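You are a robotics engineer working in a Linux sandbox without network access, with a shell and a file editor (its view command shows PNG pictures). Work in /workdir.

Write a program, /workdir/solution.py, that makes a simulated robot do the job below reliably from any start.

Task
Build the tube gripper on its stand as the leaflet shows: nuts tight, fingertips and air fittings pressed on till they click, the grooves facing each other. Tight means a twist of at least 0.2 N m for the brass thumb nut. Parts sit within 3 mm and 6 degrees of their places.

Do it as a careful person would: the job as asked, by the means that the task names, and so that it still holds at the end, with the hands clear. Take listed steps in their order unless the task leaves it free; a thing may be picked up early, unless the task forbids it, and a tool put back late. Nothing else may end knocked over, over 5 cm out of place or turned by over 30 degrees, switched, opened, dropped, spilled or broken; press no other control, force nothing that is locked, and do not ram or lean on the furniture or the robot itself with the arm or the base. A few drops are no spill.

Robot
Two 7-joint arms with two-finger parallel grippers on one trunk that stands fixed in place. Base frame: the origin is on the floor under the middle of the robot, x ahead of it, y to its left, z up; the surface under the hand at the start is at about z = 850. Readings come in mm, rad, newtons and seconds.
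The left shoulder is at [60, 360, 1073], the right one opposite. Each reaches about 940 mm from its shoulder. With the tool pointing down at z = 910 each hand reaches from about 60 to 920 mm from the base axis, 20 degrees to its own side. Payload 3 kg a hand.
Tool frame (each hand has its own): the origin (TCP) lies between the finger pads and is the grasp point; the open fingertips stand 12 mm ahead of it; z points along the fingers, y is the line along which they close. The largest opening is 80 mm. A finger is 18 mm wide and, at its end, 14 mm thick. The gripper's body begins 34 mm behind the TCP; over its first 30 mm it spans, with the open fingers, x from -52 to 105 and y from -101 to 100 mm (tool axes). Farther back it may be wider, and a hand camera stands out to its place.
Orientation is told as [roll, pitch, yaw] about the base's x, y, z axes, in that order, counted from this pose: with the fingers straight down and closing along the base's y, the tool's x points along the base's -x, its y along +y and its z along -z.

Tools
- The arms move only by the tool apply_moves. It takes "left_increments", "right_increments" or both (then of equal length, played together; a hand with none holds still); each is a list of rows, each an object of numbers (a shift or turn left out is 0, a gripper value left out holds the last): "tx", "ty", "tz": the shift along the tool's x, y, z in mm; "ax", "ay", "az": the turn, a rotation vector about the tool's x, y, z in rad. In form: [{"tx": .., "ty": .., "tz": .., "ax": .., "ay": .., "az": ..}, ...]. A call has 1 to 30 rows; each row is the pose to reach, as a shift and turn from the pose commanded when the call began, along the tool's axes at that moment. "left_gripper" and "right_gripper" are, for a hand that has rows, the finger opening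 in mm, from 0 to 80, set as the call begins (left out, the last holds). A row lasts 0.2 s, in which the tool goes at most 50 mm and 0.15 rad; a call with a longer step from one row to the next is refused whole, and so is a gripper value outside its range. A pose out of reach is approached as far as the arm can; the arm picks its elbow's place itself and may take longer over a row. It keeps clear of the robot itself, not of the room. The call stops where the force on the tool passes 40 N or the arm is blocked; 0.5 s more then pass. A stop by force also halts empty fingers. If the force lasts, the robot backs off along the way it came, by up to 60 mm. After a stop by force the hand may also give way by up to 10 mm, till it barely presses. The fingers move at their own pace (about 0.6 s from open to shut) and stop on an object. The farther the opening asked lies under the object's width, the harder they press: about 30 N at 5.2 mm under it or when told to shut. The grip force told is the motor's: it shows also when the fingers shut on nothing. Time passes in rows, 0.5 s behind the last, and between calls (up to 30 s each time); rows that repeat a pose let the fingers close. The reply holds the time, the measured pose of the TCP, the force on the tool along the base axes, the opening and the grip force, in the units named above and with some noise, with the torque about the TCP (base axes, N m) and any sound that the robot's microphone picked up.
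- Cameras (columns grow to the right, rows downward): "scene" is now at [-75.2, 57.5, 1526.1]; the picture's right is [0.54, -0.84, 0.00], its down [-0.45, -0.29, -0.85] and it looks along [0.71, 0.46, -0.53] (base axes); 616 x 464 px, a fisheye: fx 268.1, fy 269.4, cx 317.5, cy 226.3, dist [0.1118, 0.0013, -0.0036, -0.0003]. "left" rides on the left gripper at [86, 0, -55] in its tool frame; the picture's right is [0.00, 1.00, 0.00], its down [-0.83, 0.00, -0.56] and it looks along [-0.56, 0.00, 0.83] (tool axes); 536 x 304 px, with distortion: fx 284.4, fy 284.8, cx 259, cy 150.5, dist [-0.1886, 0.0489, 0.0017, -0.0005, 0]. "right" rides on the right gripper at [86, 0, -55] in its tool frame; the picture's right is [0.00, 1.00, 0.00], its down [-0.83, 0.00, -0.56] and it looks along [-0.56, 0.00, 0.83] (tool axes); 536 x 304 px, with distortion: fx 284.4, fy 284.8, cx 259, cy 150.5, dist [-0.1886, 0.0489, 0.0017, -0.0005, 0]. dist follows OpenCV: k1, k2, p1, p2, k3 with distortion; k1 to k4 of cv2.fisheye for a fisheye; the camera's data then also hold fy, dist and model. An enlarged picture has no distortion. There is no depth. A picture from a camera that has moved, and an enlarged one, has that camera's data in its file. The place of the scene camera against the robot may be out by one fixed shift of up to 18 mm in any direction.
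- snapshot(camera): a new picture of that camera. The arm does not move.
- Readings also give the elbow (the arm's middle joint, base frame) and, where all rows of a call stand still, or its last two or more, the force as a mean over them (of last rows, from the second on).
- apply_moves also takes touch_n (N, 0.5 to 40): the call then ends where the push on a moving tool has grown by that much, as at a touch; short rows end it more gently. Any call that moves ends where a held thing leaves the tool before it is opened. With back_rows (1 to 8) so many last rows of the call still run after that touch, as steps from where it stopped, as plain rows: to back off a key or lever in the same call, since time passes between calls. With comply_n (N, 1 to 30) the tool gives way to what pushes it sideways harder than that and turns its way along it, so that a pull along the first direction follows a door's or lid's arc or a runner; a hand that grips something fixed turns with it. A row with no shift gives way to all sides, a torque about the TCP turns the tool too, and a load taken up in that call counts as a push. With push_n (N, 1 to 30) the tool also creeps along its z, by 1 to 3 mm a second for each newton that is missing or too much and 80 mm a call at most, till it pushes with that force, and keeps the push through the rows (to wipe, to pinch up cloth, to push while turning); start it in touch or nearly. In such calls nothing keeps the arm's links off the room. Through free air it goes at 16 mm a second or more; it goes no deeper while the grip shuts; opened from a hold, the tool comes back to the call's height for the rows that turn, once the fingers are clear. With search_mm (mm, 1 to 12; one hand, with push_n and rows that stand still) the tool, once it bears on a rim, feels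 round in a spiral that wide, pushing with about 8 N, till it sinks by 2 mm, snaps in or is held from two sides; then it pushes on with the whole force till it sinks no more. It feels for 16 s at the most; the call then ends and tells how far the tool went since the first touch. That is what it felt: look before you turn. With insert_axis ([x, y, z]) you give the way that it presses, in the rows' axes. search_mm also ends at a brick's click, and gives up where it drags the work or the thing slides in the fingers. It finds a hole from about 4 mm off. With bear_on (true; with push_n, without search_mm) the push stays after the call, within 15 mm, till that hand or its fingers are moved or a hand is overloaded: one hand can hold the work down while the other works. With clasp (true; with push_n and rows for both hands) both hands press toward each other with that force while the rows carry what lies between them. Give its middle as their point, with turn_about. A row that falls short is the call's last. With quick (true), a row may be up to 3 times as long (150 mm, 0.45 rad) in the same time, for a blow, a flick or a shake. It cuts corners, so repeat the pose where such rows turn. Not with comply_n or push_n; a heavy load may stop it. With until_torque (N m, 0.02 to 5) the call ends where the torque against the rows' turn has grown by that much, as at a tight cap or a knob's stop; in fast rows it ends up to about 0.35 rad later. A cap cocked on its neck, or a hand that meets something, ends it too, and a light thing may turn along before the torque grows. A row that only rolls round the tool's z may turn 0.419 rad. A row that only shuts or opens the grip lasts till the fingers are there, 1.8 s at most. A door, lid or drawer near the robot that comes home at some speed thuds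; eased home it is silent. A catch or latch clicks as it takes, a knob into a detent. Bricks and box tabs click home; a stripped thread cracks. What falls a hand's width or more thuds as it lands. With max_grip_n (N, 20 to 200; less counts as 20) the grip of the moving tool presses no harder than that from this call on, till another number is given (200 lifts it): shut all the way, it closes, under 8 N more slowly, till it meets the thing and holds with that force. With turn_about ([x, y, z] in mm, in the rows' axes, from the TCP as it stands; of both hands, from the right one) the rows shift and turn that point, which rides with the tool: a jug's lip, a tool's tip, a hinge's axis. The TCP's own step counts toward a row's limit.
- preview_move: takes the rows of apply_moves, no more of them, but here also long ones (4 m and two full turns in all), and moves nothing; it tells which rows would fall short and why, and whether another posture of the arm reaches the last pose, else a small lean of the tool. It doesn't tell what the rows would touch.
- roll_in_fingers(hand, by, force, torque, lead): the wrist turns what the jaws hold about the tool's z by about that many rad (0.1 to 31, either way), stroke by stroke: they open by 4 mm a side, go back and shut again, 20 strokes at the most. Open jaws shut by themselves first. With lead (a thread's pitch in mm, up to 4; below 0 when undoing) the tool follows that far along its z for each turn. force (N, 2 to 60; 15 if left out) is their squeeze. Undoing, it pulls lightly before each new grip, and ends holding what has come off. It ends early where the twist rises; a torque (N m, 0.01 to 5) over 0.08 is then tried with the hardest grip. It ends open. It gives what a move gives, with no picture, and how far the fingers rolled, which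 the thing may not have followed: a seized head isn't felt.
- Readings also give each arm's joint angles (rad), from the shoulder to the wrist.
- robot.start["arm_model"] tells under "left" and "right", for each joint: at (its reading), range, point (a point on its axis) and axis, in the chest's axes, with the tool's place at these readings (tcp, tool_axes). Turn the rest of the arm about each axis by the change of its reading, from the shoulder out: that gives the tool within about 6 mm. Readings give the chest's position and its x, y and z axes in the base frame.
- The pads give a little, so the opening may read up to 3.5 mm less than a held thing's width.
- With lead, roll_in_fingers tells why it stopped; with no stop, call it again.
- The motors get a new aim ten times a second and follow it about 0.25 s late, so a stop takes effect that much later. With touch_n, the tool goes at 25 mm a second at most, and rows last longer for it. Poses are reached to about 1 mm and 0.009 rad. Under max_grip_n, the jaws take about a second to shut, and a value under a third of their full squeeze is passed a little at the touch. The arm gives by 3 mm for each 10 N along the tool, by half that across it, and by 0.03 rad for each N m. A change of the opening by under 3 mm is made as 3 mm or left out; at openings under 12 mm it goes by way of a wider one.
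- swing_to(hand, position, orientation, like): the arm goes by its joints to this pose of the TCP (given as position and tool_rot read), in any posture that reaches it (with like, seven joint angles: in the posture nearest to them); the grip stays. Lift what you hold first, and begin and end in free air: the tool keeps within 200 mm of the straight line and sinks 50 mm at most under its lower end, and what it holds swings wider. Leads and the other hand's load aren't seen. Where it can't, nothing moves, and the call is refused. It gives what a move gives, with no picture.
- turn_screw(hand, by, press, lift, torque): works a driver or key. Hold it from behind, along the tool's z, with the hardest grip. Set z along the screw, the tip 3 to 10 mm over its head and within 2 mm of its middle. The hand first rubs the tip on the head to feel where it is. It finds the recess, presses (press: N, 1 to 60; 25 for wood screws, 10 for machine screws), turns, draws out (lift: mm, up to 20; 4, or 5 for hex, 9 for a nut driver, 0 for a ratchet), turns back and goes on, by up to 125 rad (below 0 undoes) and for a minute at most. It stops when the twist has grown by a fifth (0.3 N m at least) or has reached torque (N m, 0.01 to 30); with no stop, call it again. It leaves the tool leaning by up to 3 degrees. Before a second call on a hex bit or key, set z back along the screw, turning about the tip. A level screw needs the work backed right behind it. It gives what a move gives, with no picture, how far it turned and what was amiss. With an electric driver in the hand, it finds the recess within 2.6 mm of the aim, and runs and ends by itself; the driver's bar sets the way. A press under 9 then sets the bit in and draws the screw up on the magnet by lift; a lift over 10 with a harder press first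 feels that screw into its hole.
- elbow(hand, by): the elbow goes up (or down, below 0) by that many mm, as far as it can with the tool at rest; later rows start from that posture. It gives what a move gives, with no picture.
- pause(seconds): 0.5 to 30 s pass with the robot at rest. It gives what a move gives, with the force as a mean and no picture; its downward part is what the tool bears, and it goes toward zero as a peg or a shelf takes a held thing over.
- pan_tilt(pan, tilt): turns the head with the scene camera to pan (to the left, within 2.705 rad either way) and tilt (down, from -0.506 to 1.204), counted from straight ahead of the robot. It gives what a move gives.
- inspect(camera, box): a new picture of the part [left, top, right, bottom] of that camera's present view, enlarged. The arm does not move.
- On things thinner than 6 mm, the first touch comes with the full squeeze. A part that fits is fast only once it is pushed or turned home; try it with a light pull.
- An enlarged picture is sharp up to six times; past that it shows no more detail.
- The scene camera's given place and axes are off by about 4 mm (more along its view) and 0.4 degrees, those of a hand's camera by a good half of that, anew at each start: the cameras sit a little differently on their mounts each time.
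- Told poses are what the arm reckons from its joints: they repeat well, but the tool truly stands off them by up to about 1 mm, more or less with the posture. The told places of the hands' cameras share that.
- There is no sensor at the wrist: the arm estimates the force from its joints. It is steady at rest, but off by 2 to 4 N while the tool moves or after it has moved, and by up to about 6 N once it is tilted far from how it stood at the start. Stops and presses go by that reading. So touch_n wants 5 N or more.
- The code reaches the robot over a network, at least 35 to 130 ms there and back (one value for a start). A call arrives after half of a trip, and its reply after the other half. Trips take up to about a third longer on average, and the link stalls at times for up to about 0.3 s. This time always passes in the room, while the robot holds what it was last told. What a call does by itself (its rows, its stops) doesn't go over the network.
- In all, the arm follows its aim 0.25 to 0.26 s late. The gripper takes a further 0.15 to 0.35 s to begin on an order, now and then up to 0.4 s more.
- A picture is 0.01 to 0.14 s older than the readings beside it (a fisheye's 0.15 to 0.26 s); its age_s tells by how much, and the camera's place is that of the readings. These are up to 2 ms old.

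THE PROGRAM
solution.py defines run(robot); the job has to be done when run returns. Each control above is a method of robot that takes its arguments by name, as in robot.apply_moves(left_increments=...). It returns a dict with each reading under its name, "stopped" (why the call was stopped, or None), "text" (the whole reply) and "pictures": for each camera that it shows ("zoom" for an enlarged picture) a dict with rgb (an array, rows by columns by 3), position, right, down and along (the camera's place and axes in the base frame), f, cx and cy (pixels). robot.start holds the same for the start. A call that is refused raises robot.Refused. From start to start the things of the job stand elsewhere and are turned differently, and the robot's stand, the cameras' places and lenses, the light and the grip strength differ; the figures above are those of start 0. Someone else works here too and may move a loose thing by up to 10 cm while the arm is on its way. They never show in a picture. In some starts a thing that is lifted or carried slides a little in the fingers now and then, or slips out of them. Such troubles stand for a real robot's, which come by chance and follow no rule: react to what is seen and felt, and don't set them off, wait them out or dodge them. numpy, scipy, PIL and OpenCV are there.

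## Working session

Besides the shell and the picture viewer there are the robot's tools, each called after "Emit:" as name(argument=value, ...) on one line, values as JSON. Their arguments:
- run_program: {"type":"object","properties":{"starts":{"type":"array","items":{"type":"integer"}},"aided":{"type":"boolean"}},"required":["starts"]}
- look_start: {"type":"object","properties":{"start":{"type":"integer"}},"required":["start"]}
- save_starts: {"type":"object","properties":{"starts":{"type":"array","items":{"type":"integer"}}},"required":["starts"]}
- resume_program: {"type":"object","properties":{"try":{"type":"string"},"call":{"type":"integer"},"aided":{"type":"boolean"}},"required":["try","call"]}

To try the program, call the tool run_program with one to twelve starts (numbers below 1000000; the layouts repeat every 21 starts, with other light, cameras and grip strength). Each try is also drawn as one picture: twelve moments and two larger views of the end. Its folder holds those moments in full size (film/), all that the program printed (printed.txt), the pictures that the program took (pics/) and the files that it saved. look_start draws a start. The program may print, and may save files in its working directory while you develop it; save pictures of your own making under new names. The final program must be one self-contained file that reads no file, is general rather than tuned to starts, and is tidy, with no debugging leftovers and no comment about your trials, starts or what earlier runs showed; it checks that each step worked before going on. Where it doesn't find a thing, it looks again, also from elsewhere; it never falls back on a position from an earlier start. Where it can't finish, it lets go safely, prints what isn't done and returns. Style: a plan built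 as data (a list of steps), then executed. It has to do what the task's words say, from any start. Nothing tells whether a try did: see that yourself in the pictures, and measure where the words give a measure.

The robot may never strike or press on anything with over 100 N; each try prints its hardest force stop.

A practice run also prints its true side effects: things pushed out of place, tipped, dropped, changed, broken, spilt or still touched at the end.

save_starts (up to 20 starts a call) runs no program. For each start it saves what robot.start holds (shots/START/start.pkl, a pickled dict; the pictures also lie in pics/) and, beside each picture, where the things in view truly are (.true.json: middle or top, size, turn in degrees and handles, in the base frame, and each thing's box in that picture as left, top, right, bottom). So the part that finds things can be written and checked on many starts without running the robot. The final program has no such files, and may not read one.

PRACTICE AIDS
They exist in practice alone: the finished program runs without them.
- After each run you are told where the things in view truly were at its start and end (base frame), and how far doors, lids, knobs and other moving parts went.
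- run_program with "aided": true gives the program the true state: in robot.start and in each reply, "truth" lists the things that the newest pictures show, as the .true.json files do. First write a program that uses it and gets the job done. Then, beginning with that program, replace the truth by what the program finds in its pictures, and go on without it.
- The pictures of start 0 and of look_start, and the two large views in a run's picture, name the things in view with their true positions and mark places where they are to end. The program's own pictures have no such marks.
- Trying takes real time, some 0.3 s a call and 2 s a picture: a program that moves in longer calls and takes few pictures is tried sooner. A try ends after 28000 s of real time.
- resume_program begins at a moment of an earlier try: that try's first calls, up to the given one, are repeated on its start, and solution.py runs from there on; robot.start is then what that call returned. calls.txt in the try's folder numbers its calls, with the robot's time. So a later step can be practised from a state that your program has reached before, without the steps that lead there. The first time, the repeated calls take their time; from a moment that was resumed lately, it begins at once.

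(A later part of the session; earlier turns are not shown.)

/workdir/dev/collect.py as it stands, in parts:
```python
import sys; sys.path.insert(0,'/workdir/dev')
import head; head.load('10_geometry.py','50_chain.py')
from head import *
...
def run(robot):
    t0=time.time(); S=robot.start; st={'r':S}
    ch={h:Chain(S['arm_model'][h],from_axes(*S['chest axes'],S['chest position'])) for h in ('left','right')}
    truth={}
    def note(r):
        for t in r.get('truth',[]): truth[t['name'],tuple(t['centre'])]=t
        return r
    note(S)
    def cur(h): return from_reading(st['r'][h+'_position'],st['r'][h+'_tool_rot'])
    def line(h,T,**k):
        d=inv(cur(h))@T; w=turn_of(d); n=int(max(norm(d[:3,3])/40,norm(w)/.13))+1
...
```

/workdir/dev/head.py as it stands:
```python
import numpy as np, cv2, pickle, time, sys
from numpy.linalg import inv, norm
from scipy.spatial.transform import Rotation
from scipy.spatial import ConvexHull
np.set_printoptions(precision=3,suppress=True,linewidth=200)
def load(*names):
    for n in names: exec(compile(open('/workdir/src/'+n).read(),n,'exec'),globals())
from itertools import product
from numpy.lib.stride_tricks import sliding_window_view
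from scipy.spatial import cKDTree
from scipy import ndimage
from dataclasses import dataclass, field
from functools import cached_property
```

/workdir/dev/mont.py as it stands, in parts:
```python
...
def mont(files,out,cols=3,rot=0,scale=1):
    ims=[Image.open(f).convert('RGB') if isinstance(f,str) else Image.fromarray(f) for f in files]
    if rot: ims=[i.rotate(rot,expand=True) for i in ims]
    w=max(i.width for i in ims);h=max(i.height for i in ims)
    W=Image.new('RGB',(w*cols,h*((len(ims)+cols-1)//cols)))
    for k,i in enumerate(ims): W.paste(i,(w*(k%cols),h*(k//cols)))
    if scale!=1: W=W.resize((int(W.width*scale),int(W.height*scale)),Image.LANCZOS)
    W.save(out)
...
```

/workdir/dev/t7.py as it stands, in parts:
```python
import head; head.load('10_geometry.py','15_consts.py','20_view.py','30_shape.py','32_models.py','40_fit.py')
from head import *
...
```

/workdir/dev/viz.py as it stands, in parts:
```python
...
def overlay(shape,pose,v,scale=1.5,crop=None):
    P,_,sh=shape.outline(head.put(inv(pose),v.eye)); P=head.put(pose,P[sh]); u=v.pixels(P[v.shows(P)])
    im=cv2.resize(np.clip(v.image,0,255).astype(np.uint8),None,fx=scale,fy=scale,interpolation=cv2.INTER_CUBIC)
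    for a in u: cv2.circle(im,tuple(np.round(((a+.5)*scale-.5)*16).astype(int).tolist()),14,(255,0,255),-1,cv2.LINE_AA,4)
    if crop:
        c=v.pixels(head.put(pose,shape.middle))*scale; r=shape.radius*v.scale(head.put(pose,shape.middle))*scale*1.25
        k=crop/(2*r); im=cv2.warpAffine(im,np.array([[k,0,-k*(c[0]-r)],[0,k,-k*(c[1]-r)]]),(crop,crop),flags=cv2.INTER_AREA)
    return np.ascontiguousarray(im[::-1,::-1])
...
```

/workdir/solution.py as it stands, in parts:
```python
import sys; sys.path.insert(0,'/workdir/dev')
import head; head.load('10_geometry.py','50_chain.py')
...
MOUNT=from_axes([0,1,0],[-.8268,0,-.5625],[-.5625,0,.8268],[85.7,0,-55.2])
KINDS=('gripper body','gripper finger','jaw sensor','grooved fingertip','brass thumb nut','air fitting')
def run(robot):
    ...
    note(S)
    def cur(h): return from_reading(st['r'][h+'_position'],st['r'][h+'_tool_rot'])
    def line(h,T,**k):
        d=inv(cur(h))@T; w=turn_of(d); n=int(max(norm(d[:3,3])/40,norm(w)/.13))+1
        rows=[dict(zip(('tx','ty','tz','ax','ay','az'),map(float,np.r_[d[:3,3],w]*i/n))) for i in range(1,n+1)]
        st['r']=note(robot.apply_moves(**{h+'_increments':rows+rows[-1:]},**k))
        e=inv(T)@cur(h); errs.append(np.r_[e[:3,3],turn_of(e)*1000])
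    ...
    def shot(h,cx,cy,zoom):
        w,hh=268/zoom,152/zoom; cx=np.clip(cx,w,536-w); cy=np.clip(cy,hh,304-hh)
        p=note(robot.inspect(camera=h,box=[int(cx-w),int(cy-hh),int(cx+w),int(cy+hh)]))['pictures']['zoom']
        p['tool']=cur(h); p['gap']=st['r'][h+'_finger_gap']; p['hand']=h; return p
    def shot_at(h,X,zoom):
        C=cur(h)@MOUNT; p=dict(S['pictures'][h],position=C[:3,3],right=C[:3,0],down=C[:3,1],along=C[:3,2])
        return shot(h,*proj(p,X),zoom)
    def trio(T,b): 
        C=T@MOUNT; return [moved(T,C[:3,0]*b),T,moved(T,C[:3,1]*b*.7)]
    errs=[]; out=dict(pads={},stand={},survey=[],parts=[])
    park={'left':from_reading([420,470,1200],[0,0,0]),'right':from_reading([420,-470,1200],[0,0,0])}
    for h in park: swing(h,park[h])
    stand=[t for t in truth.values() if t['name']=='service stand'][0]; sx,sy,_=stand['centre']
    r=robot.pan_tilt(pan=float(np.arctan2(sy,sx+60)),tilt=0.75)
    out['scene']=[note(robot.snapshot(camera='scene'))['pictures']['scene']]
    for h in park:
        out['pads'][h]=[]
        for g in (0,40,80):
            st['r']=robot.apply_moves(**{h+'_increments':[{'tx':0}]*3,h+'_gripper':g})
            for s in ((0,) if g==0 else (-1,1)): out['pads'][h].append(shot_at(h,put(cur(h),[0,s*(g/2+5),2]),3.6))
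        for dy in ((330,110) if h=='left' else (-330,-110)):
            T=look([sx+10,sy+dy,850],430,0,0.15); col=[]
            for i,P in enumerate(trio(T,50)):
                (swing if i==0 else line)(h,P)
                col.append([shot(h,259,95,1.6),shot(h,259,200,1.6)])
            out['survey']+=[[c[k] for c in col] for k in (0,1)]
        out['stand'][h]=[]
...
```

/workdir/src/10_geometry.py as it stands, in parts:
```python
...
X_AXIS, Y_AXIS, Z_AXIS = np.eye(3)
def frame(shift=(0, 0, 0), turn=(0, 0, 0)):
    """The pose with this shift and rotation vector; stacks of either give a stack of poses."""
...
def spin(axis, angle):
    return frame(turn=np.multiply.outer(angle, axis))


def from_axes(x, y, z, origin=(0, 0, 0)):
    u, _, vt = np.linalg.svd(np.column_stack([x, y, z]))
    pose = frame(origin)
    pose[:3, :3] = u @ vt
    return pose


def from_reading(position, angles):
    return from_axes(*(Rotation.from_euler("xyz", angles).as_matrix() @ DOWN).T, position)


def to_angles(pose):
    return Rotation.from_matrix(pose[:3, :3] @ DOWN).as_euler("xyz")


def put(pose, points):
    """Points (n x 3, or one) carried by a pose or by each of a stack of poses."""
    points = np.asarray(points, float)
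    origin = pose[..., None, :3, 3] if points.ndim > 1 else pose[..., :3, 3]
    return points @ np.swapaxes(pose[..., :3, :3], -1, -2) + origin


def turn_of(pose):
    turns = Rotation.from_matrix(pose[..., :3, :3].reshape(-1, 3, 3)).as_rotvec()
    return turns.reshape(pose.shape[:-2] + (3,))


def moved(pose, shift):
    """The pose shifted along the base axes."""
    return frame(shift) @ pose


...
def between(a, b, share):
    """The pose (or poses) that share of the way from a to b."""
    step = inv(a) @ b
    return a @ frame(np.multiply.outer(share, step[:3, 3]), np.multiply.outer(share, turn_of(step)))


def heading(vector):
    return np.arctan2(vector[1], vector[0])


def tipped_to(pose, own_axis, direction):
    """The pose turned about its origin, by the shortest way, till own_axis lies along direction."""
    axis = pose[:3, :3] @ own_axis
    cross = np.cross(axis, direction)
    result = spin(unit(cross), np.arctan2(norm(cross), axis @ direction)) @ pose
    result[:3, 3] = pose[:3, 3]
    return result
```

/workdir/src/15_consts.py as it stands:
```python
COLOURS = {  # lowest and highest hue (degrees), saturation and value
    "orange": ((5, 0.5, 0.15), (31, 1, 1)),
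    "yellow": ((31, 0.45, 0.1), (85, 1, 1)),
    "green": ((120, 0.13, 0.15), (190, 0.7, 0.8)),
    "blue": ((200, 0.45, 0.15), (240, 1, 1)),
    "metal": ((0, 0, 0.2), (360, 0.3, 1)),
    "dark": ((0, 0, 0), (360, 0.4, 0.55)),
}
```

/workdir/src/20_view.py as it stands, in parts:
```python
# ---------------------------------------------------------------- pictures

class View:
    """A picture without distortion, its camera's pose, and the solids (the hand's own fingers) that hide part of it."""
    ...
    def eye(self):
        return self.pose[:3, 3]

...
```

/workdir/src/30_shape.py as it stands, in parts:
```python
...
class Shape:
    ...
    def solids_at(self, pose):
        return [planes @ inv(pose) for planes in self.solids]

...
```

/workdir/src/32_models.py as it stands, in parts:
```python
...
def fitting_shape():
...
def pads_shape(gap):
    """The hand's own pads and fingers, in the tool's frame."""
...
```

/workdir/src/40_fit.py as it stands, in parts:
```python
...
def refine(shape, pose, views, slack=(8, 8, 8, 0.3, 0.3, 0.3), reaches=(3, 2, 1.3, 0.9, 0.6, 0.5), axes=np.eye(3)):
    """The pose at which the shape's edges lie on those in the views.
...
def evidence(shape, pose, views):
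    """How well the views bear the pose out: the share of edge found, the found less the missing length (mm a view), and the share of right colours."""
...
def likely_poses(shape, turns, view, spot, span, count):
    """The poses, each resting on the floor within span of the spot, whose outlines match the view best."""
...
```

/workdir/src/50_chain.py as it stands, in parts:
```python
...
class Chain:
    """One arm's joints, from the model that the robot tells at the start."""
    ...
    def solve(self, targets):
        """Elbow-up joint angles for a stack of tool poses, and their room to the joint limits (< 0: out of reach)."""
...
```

View /tmp/b.png

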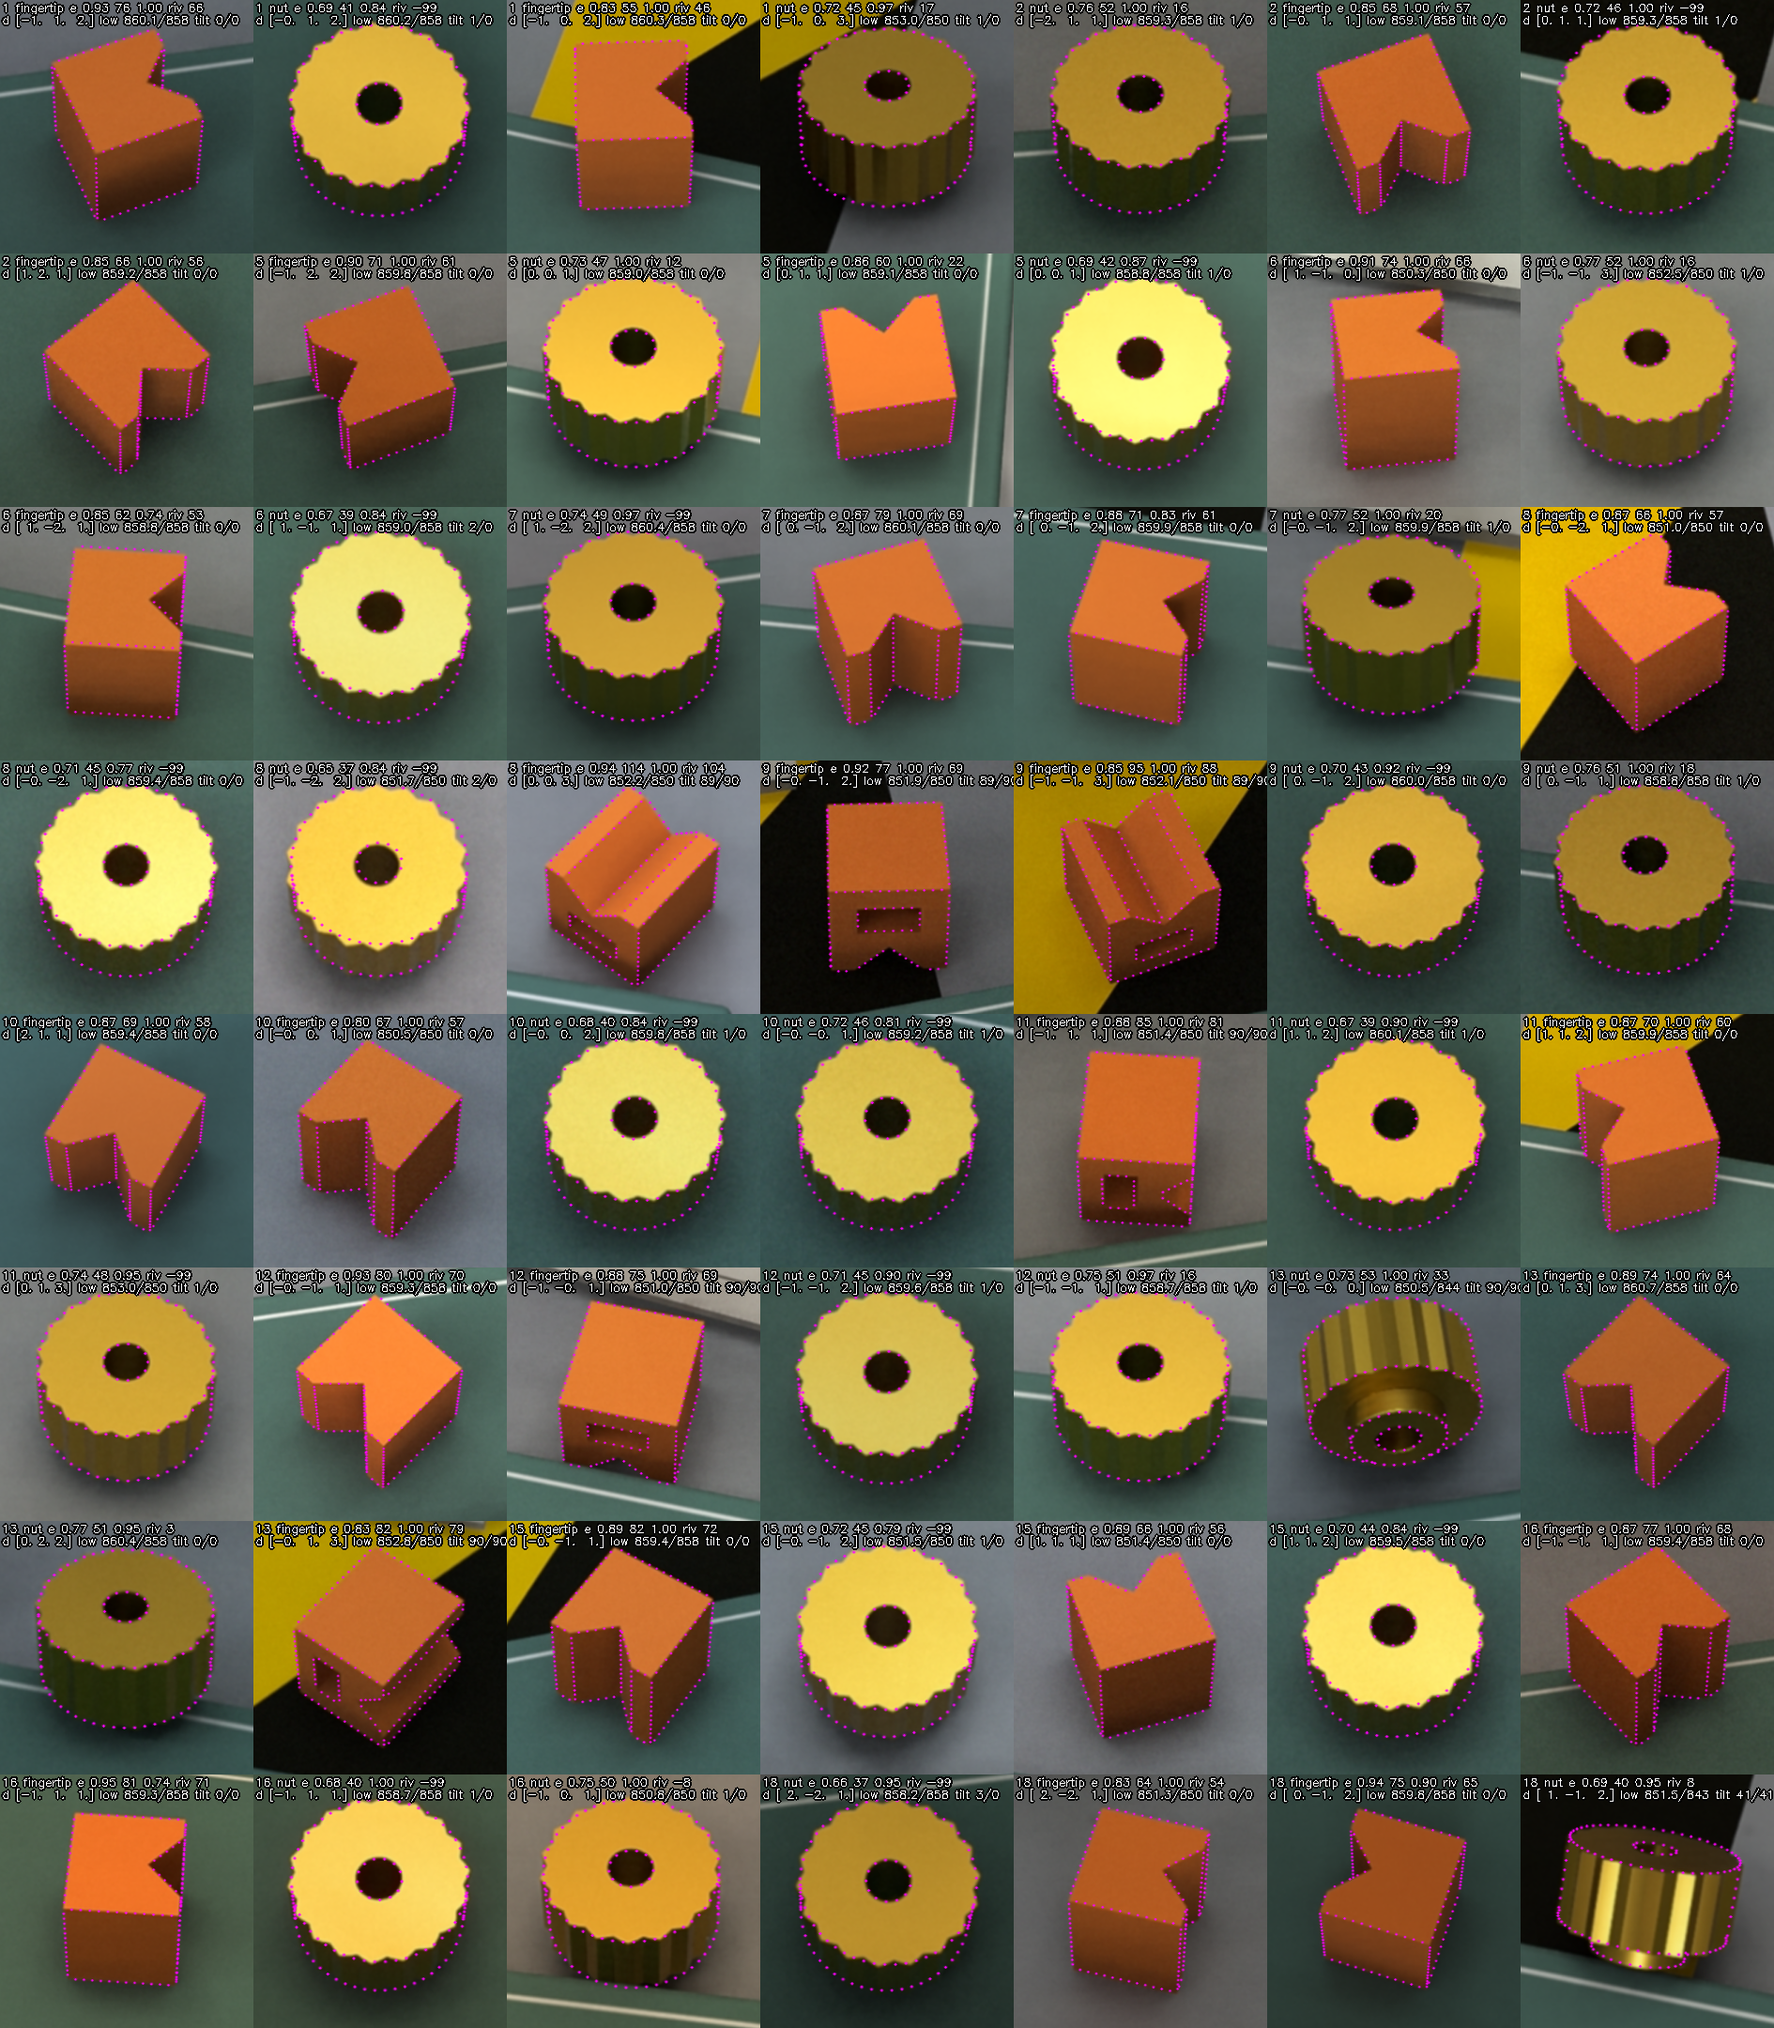

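View /tmp/a.png

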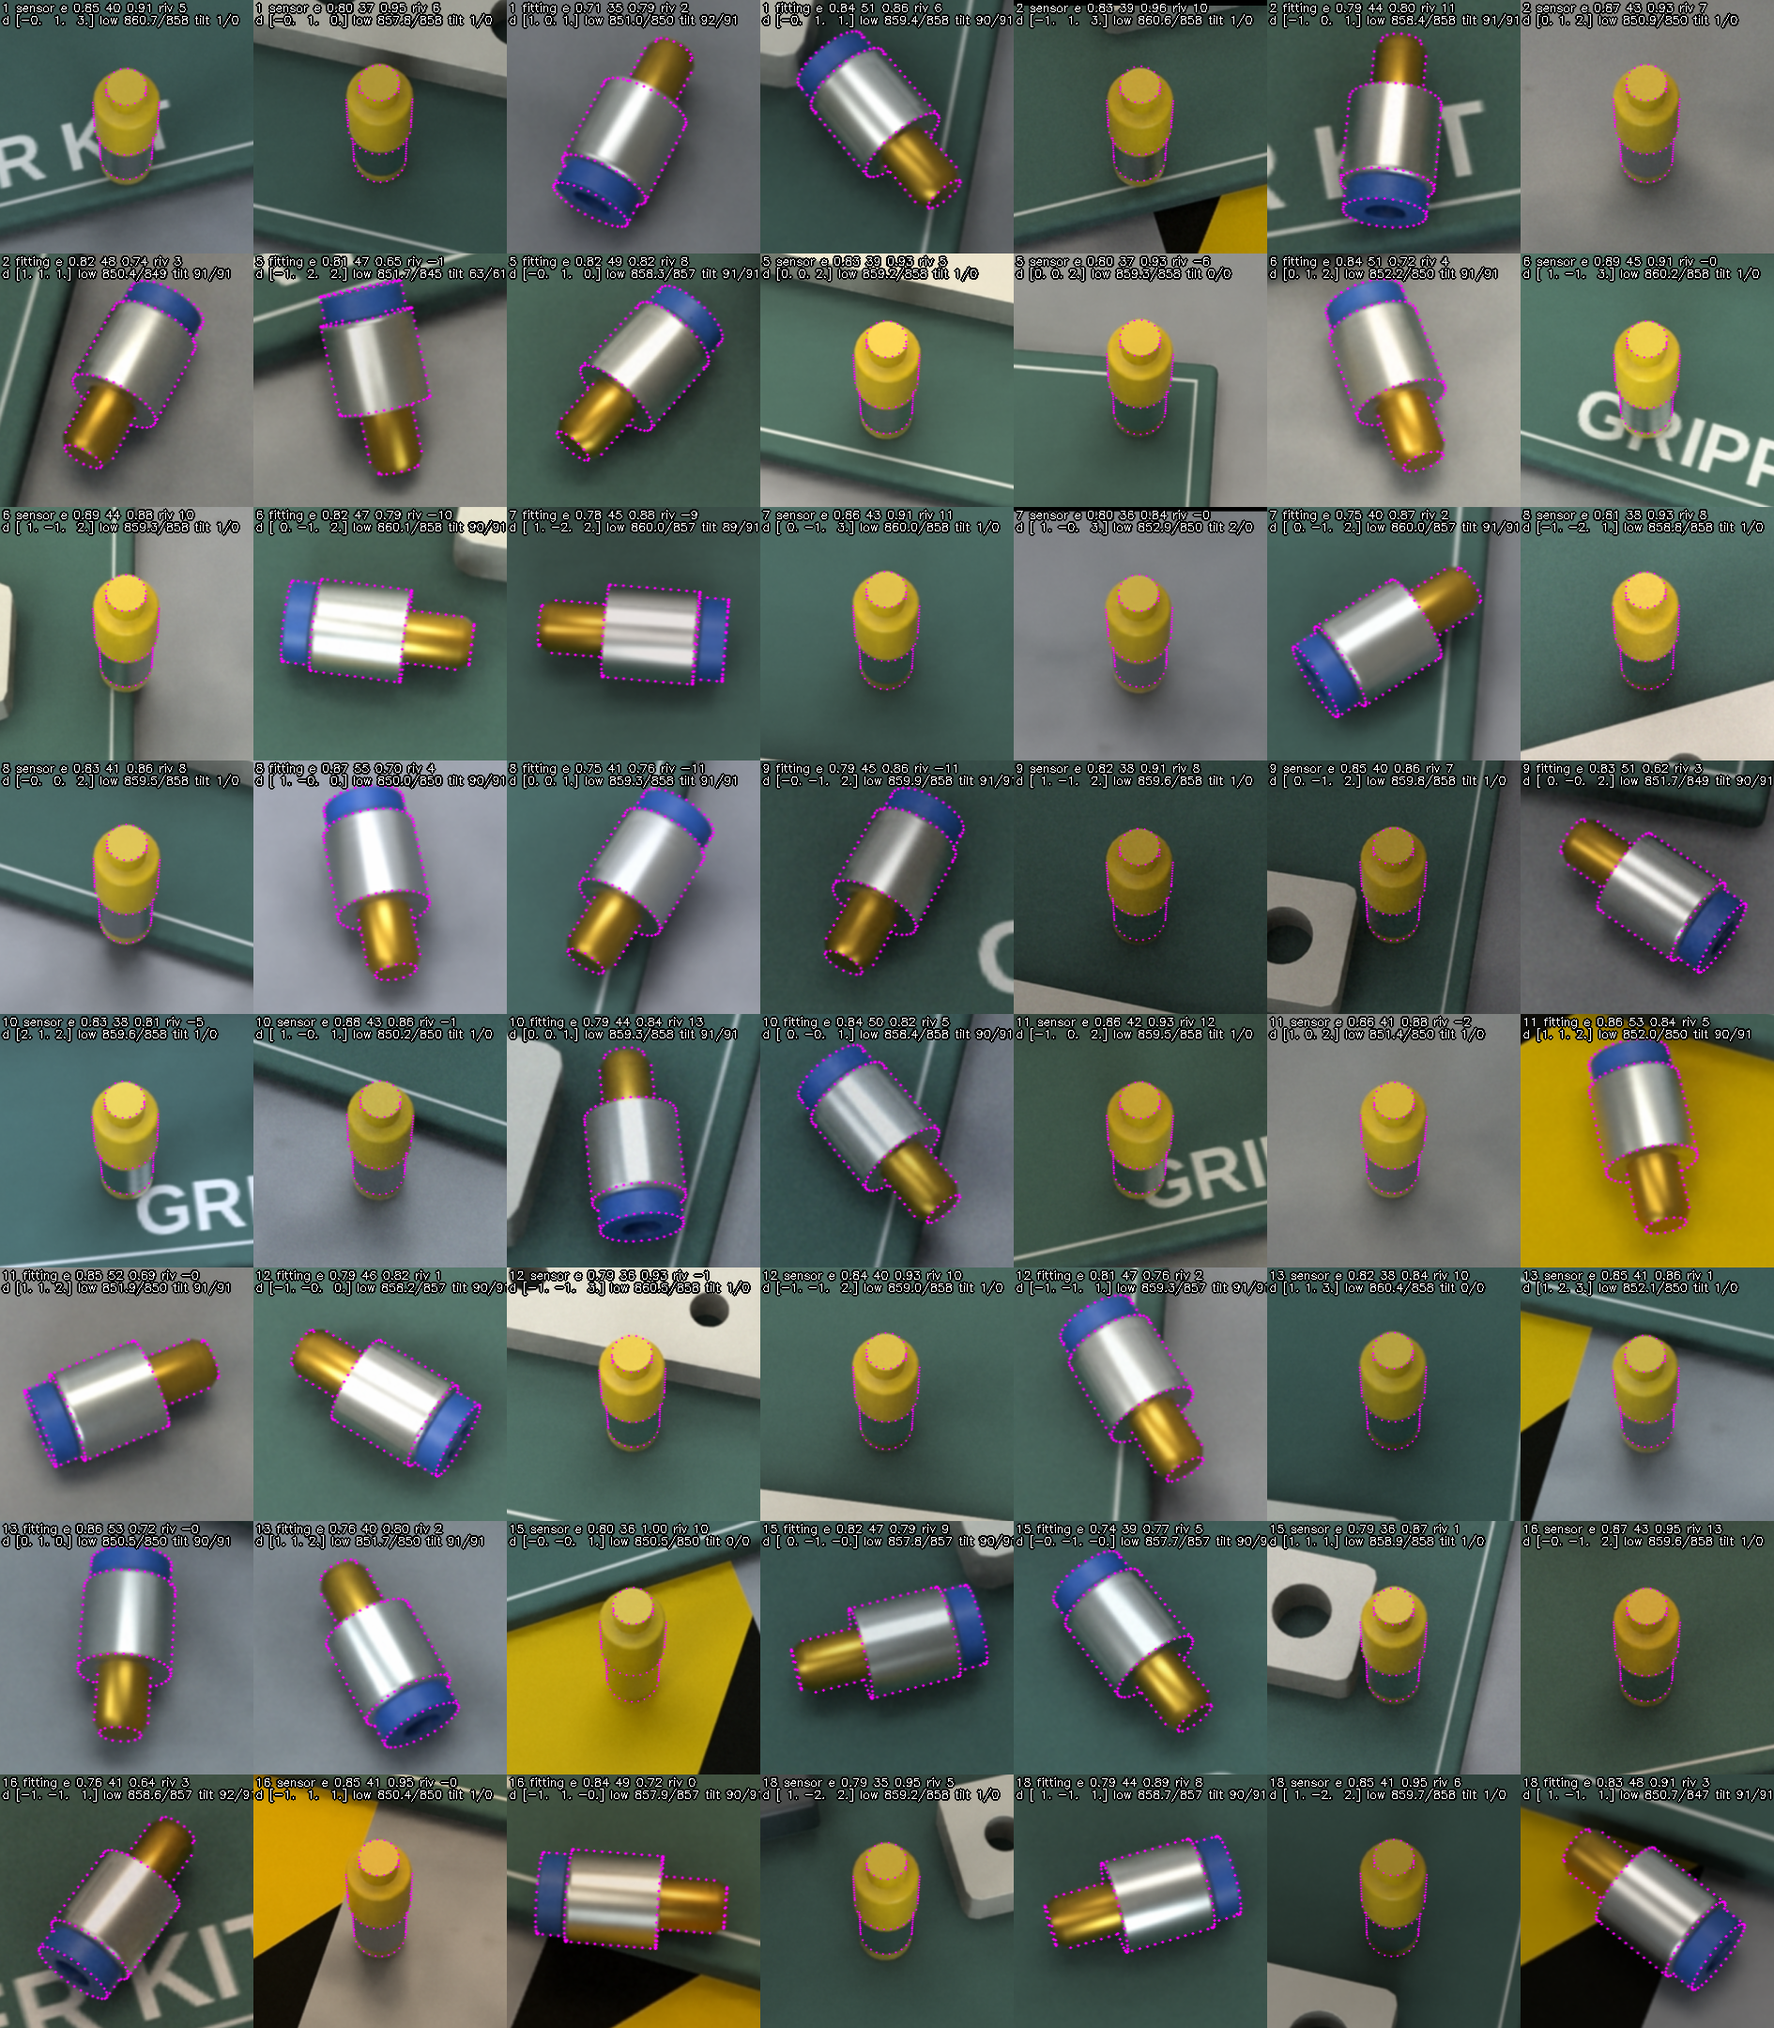

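```bash
cd /workdir && python3 - <<'E'
import pickle,numpy as np,sys
sys.path.insert(0,'dev')
import head; head.load('10_geometry.py','50_chain.py')
from head import *
S=pickle.load(open('shots/0/start.pkl','rb'))
ch=Chain(S['arm_model']['left'],from_axes(*S['chest axes'],S['chest position']))
print(put(inv(ch.tool),ch.points)); print(ch.axes@ch.tool[:3,:3]); print(ch.low,ch.high)
print({k:v for k,v in S['pictures']['left'].items() if k!='rgb'})
print({k:v for k,v in S['pictures']['scene'].items() if k!='rgb'})
E
sed -n 1,12p runs/007_start7/calls.txt | cut -c1-250
```

```text
[[ 409.486  112.528  102.993]
 [ 409.486  112.528  102.993]
 [ 541.067  126.477 -184.003]
 [ 468.36   107.506 -218.162]
 [  85.986   18.786 -206.909]
 [  85.986   18.786 -206.909]
 [   0.04    -0.08  -100.   ]]
[[-0.002  0.001  1.   ]
 [-0.108  0.994 -0.001]
 [-0.416 -0.044  0.908]
 [-0.227  0.972 -0.057]
 [ 0.949  0.208 -0.238]
 [-0.214  0.977  0.   ]
 [-0.    -0.    -1.   ]]
[-2.862 -1.728 -2.862  0.75  -2.862 -0.576 -3.648] [2.862 1.728 2.862 3.037 2.862 3.124 2.077]
{'position': array([ 384.3,  248.4, 1230.3]), 'right': array([-0.002,  1.   , -0.002]), 'down': array([0.828, 0.003, 0.561]), 'along': array([ 0.561, -0.001, -0.828]), 'f': 284.4, 'cx': 259.0, 'cy': 150.5, 'fy': 284.8, 'dist': array([-0.189,  0.049,  0.002, -0.001,  0.   ]), 'model': 'radial', 'age_s': 0.125}
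{'position': array([ -75.2,   57.5, 1526.1]), 'right': array([ 0.543, -0.84 ,  0.   ]), 'down': array([-0.446, -0.289, -0.847]), 'along': array([ 0.711,  0.46 , -0.532]), 'f': 268.1, 'cx': 317.5, 'cy': 226.3, 'fy': 269.4, 'dist': array([ 0.112,  0.001, -0.004, -0.   ]), 'model': 'fisheye', 'age_s': 0.16}
1 2.3 s swing_to
2 3.4 s pause
3 4.9 s swing_to
4 6.0 s pause
5 7.3 s pan_tilt
6 7.5 s snapshot
7 10.4 s apply_moves
8 10.6 s inspect
9 12.2 s apply_moves
10 12.3 s inspect
11 12.4 s inspect
12 14.1 s apply_moves
```

```bash
cd /workdir && cat > src/55_arm.py <<'E'
# ---------------------------------------------------------------- one arm with its hand and camera

class Arm:
    def __init__(self, robot, side):
        start = robot.start
        self.robot, self.side, self.reading = robot, side, start
        self.chain = Chain(start["arm_model"][side], from_axes(*start["chest axes"], start["chest position"]))
        self.lens = start["pictures"][side]
        self.offset, self.correction = np.zeros(3), np.eye(4)

    @property
    def pose(self):
        return from_reading(self.offset + self.reading[self.side + "_position"], self.reading[self.side + "_tool_rot"])

    @property
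    def gap(self):
        return self.reading[self.side + "_finger_gap"]

    @property
    def joints(self):
        return np.array(self.reading[self.side + "_joint angles"])

    @property
    def force(self):
        return np.array(self.reading[self.side + "_wrist_force"])

    def rows(self, steps, jaws=None, **options):
        """Play one call of steps, each a pose in the tool's present frame; tells why it was stopped, if it was."""
        rows = [dict(zip(("tx", "ty", "tz", "ax", "ay", "az"), [*step[:3, 3].tolist(), *turn_of(step).tolist()])) for step in steps]
        if jaws is not None:
            options[self.side + "_gripper"] = float(np.clip(jaws, 0, 80))
        self.reading = self.robot.apply_moves(**{self.side + "_increments": rows}, **options)
        return self.reading["stopped"]

    def follow(self, poses, stride=40, **options):
        """Go through the poses along straight lines, stride mm a row."""
        route = [self.pose]
        for pose in poses:
            step = inv(route[-1]) @ pose
            count = int(max(norm(step[:3, 3]) / stride, norm(turn_of(step)) / 0.13)) + 1
            route.extend(between(route[-1], pose, np.arange(1, count + 1) / count))
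        route = np.array(route + route[-1:])
        for first in range(0, len(route) - 1, 22):
            stopped = self.rows(inv(route[first]) @ route[first + 1:first + 23], **options)
            if stopped:
                return stopped

    def settle(self, pose, within=0.25):
        """Go to a pose near by, and make up for what the arm falls short of it."""
        for _ in range(3):
            stopped = self.follow([pose], 15)
            miss = inv(self.pose) @ pose
            if stopped or (norm(miss[:3, 3]) < within and norm(turn_of(miss)) < within / 50):
                return stopped

    def jaws(self, gap, **options):
        self.rows([np.eye(4)] * 3, gap, **options)

    def swing(self, pose):
        like = self.chain.solve(pose[None])[0][0]
        self.robot.swing_to(hand=self.side, position=pose[:3, 3].tolist(), orientation=to_angles(pose).tolist(), like=like.tolist())
        self.reading = self.robot.pause(seconds=0.5)

    def picture(self, middle, zoom):
        """An enlarged picture of the camera's view about that pixel."""
        size = np.array(self.lens["rgb"].shape[1::-1])
        half = size / 2 / np.clip(zoom, 1, 6)
        middle = np.clip(middle, half, size - half)
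        box = np.concatenate([middle - half, middle + half]).round().astype(int).tolist()
        picture = self.robot.inspect(camera=self.side, box=box)["pictures"]["zoom"]
        self.offset = self.offset + picture["position"] - put(self.pose, CAMERA[:3, 3])
        return View(picture, self.correction, pads_shape(self.gap).solids_at(self.pose))

    def look(self, point, radius):
        """An enlarged picture of what lies within radius of the point."""
        local = put(inv(self.pose @ CAMERA @ self.correction), point)
        flat = local[:2] / local[2]
        bend = 1 + self.lens["dist"][0] * (flat @ flat) + self.lens["dist"][1] * (flat @ flat) ** 2
        middle = self.lens["f"] * bend * flat + (self.lens["cx"], self.lens["cy"])
        return self.picture(middle, self.lens["rgb"].shape[0] / 2 / (self.lens["f"] * radius / local[2]))

    def calibrate(self):
        """Find how the camera sits on its mount from where it sees the hand's own pads; tells whether it saw them well."""
        self.correction = np.eye(4)
        self.jaws(80)
        views = [self.look(put(self.pose, (0, side * 45, 1)), 16) for side in (-1, 1)]
        for view in views:
            view.pose, view.blinds = CAMERA, ()
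        pads = pads_shape(self.gap)
        guesses = [frame(CAMERA[:3, :3] @ (right, down, 0)) for right, down in product((-3, 0, 3), repeat=2)]
        fits = [refine(pads, guess, views, slack=(3, 3, 3, 0.003, 0.003, 0.003)) for guess in guesses]
        best = max(fits, key=lambda pose: evidence(pads, pose, views)[0])
        self.correction = inv(best @ CAMERA) @ CAMERA
        return evidence(pads, best, views)[0] > 0.6
E
cat >> src/15_consts.py <<'E'
TABLE, BOARD = 850.0, 858.0  # heights of the bench and of the kit's board
CAMERA = from_axes((0, 1, 0), (-0.8268, 0, -0.5625), (-0.5625, 0, 0.8268), (85.7, 0, -55.2))  # in the tool's frame
E
cat > dev/exp1.py <<'E'
import sys; sys.path.insert(0,'/workdir/dev')
import head; head.load('10_geometry.py','15_consts.py','20_view.py','30_shape.py','32_models.py','40_fit.py','50_chain.py','55_arm.py')
from head import *
from viz import *
from mont import mont
def tool(p,yaw=0,pitch=0): return from_reading(p,[0,np.radians(pitch),np.radians(yaw)])
def run(robot):
    L,R=Arm(robot,'left'),Arm(robot,'right')
    truth={(t['name'],tuple(t['centre'])):t for t in robot.start['truth']}
    L.swing(tool([420,470,1200])); R.swing(tool([420,-470,1200]))
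    for a in (L,R): print(a.calibrate(),a.correction[:3,3],a.offset)
    sx,sy,_=[t for t in truth.values() if t['name']=='service stand'][0]['centre']
    spot=np.array([sx-230,sy+60,850.])
    L.follow([tool(spot+(0,0,150))],jaws=30)
    for pitch in (0,20,45,-25):
        L.follow([tool(spot+(0,0,60),0,pitch),tool(spot+(0,0,22),0,pitch)]); f0=L.force
        s=L.follow([tool(spot+(0,0,5),0,pitch)],stride=1,touch_n=6)
        print('pitch',pitch,s,'z',L.pose[2,3]-850,'told',L.reading['left_position'],'f',L.force-f0)
        for k in range(4):
            L.rows([inv(L.pose)@moved(L.pose,(0,0,.7))]*3); print('   z %.2f'%(L.pose[2,3]-850),L.force-f0,L.reading.get('left_mean force'))
        L.follow([moved(L.pose,(0,0,40))])
    print(L.reading['text'])
    # fitting at a slant
    L.follow([tool(spot+(0,0,200),0,0)])
    seen={}
    robot.pan_tilt(pan=float(np.arctan2(sy,sx+60)),tilt=.75)
    for t in robot.snapshot(camera='scene')['truth']: truth[t['name'],tuple(t['centre'])]=t
    fs=sorted([t for t in truth.values() if t['name']=='air fitting'],key=lambda t:-t['centre'][1]); c=np.array(fs[0]['centre']); print(fs)
    sh=fitting_shape(); V=[]
    for yaw in (0,-50):
        T=tool([0,0,0],yaw,5); C=T@CAMERA; L.follow([moved(T,c-C[:3,2]*220-C[:3,3])]); V.append(L.look(c,30))
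    turns=spin(Z_AXIS,np.arange(30)*np.pi/15)@spin(Y_AXIS,np.pi/2)
    res=[refine(sh,T,V) for T in likely_poses(sh,turns,V[0],np.r_[c[:2],854],8,5)]; P=max(res,key=lambda T:evidence(sh,T,V)[1])
    print('fit',put(P,sh.middle),P[:3,2],evidence(sh,P,V)); ims=[overlay(sh,P,v,1) for v in V]
    for tilt,off in ((45,(-3,0,6)),(50,(-4,0,6)),(35,(-3,0,6))):
        ax=P[:3,2]; yaw=np.degrees(heading(ax)); sgn=1
        # camera-up leans the hand toward tool -x; the blue end has to lie on that side
        yaw=(yaw+180+45)%360-180-45
        T=tool([0,0,0],yaw,tilt); T=moved(T,put(P,(0,0,18))-T[:3,:3]@off); print('yaw',yaw,'room',L.chain.solve(T[None])[1],'tcp z',T[2,3])
        L.follow([moved(T,(0,0,60))],jaws=30); v=L.look(put(P,sh.middle),25); P=refine(sh,P,[v],slack=(2,2,1,.05,.05,.1)); ims.append(overlay(sh,P,v,1))
        T=moved(T,put(P,(0,0,18))-put(T,off))
        L.settle(moved(T,(0,0,8))); print(L.follow([T],stride=2,touch_n=6),(inv(T)@L.pose)[:3,3])
        L.jaws(0); G=inv(L.pose)@P; print('gap',L.gap,L.reading['left_grasp_force'])
        L.follow([moved(L.pose,(0,0,80))]); v=L.look(put(L.pose@G,sh.middle),22); H=refine(sh,L.pose@G,[v]); ims.append(overlay(sh,H,v,1))
        G2=inv(L.pose)@H; print('gap',L.gap,'expected',put(G,(0,0,18)),G[:3,2],'seen',put(G2,(0,0,18)),G2[:3,2],evidence(sh,H,[v]))
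        # stand it up and press it on the bench
        U=tool(spot+(0,0,120),0,-40); L.follow([moved(L.pose,(0,0,60)),U])
        v=L.look(put(L.pose@G2,sh.middle),22); H=refine(sh,L.pose@G2,[v]); G2=inv(L.pose)@H; print('up',put(G2,(0,0,18)),G2[:3,2]); ims.append(overlay(sh,H,v,1))
        rack=np.array([sx-35,sy,874.5])
        U=tipped_to(H,Z_AXIS,Z_AXIS); U[:3,3]=rack+(0,0,5); L.follow([moved(U,(0,0,80))@inv(G2),U@inv(G2)])
        for f in (8,15,25):
            s=L.follow([moved(L.pose,(0,0,-12))],stride=1,touch_n=f); fz=L.force; z=L.pose[2,3]
            v=L.look(put(L.pose@G2,sh.middle),22); H=refine(sh,L.pose@G2,[v]); G2=inv(L.pose)@H; print(' press',f,s,fz,z,put(G2,(0,0,18)),G2[:3,2],H[:3,3],evidence(sh,H,[v])[0])
            L.follow([moved(L.pose,(0,0,8))],stride=4)
        ims.append(overlay(sh,H,v,1))
        L.follow([moved(L.pose,(0,0,80)),moved(P@inv(G2),(0,0,80)),moved(P@inv(G2),(0,0,6))]); L.follow([moved(P@inv(G2),(0,0,-1))],stride=1,touch_n=6); L.jaws(24); L.follow([moved(L.pose,(0,0,60))])
        v=L.look(put(P,sh.middle),25); P=refine(sh,P,[v],slack=(4,4,1,.05,.05,.2))
    mont(ims,'a.png',4,0,.9)
E
cp dev/exp1.py solution.py; python3 - <<'E'
import json,glob
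for s in range(20):
    T=json.load(open(glob.glob(f'/workdir/shots/{s}/**/*scene.true.json',recursive=True)[0]))
    T=T if isinstance(T,list) else T.get('things',T)
    print(s,[(t['name'].split()[-1],t['centre'][:2],t.get('yaw'),t.get('tilt')) for t in T if t['name'] in('air fitting','service stand')])
E
```

```text
0 [('stand', [782.0, 154.0], -89.0, 0), ('fitting', [683.0, 88.0], 68.0, 91), ('fitting', [850.0, -146.0], -94.0, 91)]
1 [('stand', [664.0, 109.0], -91.0, 0), ('fitting', [595.0, -250.0], 160.0, 91), ('fitting', [566.0, -186.0], 48.0, 91)]
2 [('stand', [676.0, 143.0], -93.0, 0), ('fitting', [558.0, 109.0], 161.0, 91), ('fitting', [577.0, -174.0], -107.0, 91)]
3 [('stand', [683.0, 139.0], -90.0, 0), ('fitting', [715.0, -187.0], -32.0, 91), ('fitting', [624.0, -198.0], 23.0, 91)]
4 [('stand', [604.0, 52.0], -91.0, 0), ('fitting', [499.0, 43.0], 72.0, 91), ('fitting', [523.0, -329.0], 92.0, 91)]
5 [('stand', [618.0, 60.0], -90.0, 0), ('fitting', [474.0, 32.0], -162.0, 61), ('fitting', [588.0, 180.0], 36.0, 91)]
6 [('stand', [668.0, -40.0], -90.0, 0), ('fitting', [510.0, 139.0], 6.0, 91), ('fitting', [565.0, -154.0], 92.0, 91)]
7 [('stand', [718.0, 60.0], -90.0, 0), ('fitting', [632.0, 147.0], -20.0, 91), ('fitting', [705.0, -236.0], 45.0, 91)]
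8 [('stand', [618.0, 210.0], -90.0, 0), ('fitting', [552.0, -140.0], 22.0, 91), ('fitting', [603.0, -96.0], -17.0, 91)]
9 [('stand', [663.0, 188.0], -88.0, 0), ('fitting', [527.0, -113.0], 158.0, 91), ('fitting', [554.0, 251.0], -33.0, 91)]
10 [('stand', [618.0, 210.0], -90.0, 0), ('fitting', [549.0, -85.0], -160.0, 91), ('fitting', [605.0, -92.0], 50.0, 91)]
11 [('stand', [668.0, 60.0], -90.0, 0), ('fitting', [514.0, -56.0], 28.0, 91), ('fitting', [627.0, -301.0], 116.0, 91)]
12 [('stand', [653.0, 45.0], -90.0, 0), ('fitting', [549.0, 216.0], -46.0, 91), ('fitting', [724.0, -262.0], -52.0, 91)]
13 [('stand', [674.0, 75.0], -91.0, 0), ('fitting', [513.0, 7.0], 16.0, 91), ('fitting', [549.0, -270.0], -148.0, 91)]
14 [('stand', [624.0, 158.0], -89.0, 0), ('fitting', [521.0, 30.0], 57.0, 91), ('fitting', [596.0, -140.0], 130.0, 91)]
15 [('stand', [618.0, 160.0], -90.0, 0), ('fitting', [523.0, 54.0], -7.0, 91), ('fitting', [526.0, 150.0], -61.0, 91)]
16 [('stand', [677.0, 97.0], -89.0, 0), ('fitting', [571.0, 64.0], 46.0, 91), ('fitting', [550.0, 13.0], 18.0, 91)]
17 [('stand', [741.0, 213.0], -92.0, 0), ('fitting', [616.0, 21.0], -164.0, 91), ('fitting', [486.0, -124.0], 33.0, 91)]
18 [('stand', [652.0, 188.0], -90.0, 0), ('fitting', [508.0, 5.0], 161.0, 91), ('fitting', [553.0, 288.0], 8.0, 91)]
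19 [('stand', [618.0, 160.0], -90.0, 0), ('fitting', [512.0, -100.0], 27.0, 91), ('fitting', [534.0, 220.0], -57.0, 91)]
```

Emit:
run_program(starts=[6], aided=true)

```text
start 6: the program ran to its end; ended at 180 s after 124 calls; force stops 0; side effects: none; picture: runs/009_start6/film.png
truly, at the start (base frame, mm): service stand middle [668.0, -40.0, 873.0], turned -90.0 degrees; gripper body middle [729.0, 152.0, 891.0], turned -70.0 degrees; gripper finger middle [513.0, 227.0, 877.0], turned 77.0 degrees; jaw sensor middle [553.0, -1.0, 879.0], turned 167.0 degrees; gripper finger middle [600.0, 332.0, 877.0], turned 33.0 degrees; jaw sensor middle [593.0, -348.0, 879.0], turned 40.0 degrees; grooved fingertip middle [816.0, -73.0, 861.0], turned 108.0 degrees; brass thumb nut middle [831.0, -290.0, 858.0], turned 116.0 degrees; air fitting middle [510.0, 139.0, 857.0], turned 6.0 degrees; grooved fingertip middle [771.0, 13.0, 869.0], turned 99.0 degrees; brass thumb nut middle [679.0, -281.0, 866.0], turned 83.0 degrees; air fitting middle [565.0, -154.0, 865.0], turned 92.0 degrees; blank tube middle [571.0, 426.0, 905.0], turned -90.0 degrees; gripper kit board middle [660.0, -40.0, 860.0], turned -90.0 degrees; sample tube middle [571.0, 478.0, 905.0], turned -90.0 degrees; glass test tube middle [597.0, 477.0, 905.0], turned -90.0 degrees
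truly, at the end (base frame, mm): service stand middle [668.0, -40.0, 873.0], turned -90.0 degrees; gripper body middle [729.0, 152.0, 891.0], turned -70.0 degrees; gripper finger middle [513.0, 227.0, 877.0], turned 77.0 degrees; jaw sensor middle [553.0, -1.0, 879.0], turned 167.0 degrees; gripper finger middle [600.0, 332.0, 877.0], turned 33.0 degrees; jaw sensor middle [593.0, -348.0, 879.0], turned 40.0 degrees; grooved fingertip middle [816.0, -73.0, 861.0], turned 108.0 degrees; brass thumb nut middle [831.0, -290.0, 858.0], turned 116.0 degrees; air fitting middle [507.0, 139.0, 857.0], turned 91.0 degrees; grooved fingertip middle [771.0, 12.0, 869.0], turned 100.0 degrees; brass thumb nut middle [679.0, -281.0, 866.0], turned 83.0 degrees; air fitting middle [568.0, -154.0, 865.0], turned 5.0 degrees; gripper kit board middle [660.0, -40.0, 860.0], turned -90.0 degrees; blank tube middle [571.0, 426.0, 905.0], turned -90.0 degrees; sample tube middle [571.0, 478.0, 905.0], turned -90.0 degrees; glass test tube middle [597.0, 477.0, 905.0], turned -90.0 degrees
213
yaw 4.584464887111068 room [0.947] tcp z 864.6708109386607
stopped in row 4 (left hand): the force on the tool changed by as much as was asked; the commanded pose now lies on the row's line, as far along as the tool got [ 3.404 -0.089 -3.368]
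gap 12.3 33.7
gap 12.3 expected [-7.454  0.094  9.328] [-0.626  0.007 -0.78 ] seen [-6.432 -0.091  8.703] [-0.623  0.005 -0.782] (np.float64(0.7944408368156514), np.float64(37.002575187799245), np.float64(0.6551724137931034))
up [-8.778  0.589 10.369] [-0.619  0.032 -0.785]
 press 8 stopped in row 9 (left hand): the force on the tool changed by as much as was asked; the commanded pose now lies on the row's line, as far along as the tool got [ 1.6 -1.2  1.6] 897.7849977848472 [-7.922  0.73  11.587] [-0.655  0.044 -0.754] [632.501 -40.956 875.711] 0.8015778050808177
 press 15 None [ 0.2 -0.2  9.7] 897.679350628926 [-7.679  0.864 11.349] [-0.654  0.046 -0.755] [632.632 -41.201 875.614] 0.8097672903183937
 press 25 None [ 2.6 -0.5 18.9] 897.1835243266736 [-7.853  0.963 11.34 ] [-0.656  0.031 -0.754] [632.794 -41.869 875.401] 0.8164023660888067
yaw 3.037128677496753 room [1.108] tcp z 864.1927834367424
stopped in row 6 (left hand): the force on the tool changed by as much as was asked; the commanded pose now lies on the row's line, as far along as the tool got [-0.12   0.313 -1.064]
gap 12.8 33.1
gap 12.8 expected [-2.912 -0.399  7.053] [-0.827 -0.003 -0.562] seen [-3.638  0.101  7.61 ] [-0.831 -0.011 -0.557] (np.float64(0.7783052454083037), np.float64(41.053648463398574), np.float64(0.5862068965517241))
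up [-4.57   0.209  8.049] [-0.821 -0.006 -0.571]
 press 8 stopped in row 1 (left hand): the force on the tool changed by as much as was asked; the commanded pose now lies on the row's line, as far along as the tool got [0.7 0.1 2.4] 899.98329012502 [-4.501  0.298  8.118] [-0.82  -0.01  -0.572] [633.471 -39.87  881.078] 0.8463186201253272
 press 15 stopped in row 12 (left hand): the force on the tool changed by as much as was asked; the commanded pose now lies on the row's line, as far along as the tool got [0.8 0.2 0.1] 899.5476963248223 [-4.579  0.443  7.968] [-0.819 -0.006 -0.574] [633.367 -40.16  881.02 ] 0.8430140849175933
 press 25 stopped in row 12 (left hand): the force on the tool changed by as much as was asked; the commanded pose now lies on the row's line, as far along as the tool got [ 1.8 -1.1  2.7] 900.3583749699163 [-4.383  0.548  7.664] [-0.814  0.021 -0.581] [633.908 -39.871 881.334] 0.798874108651406
```

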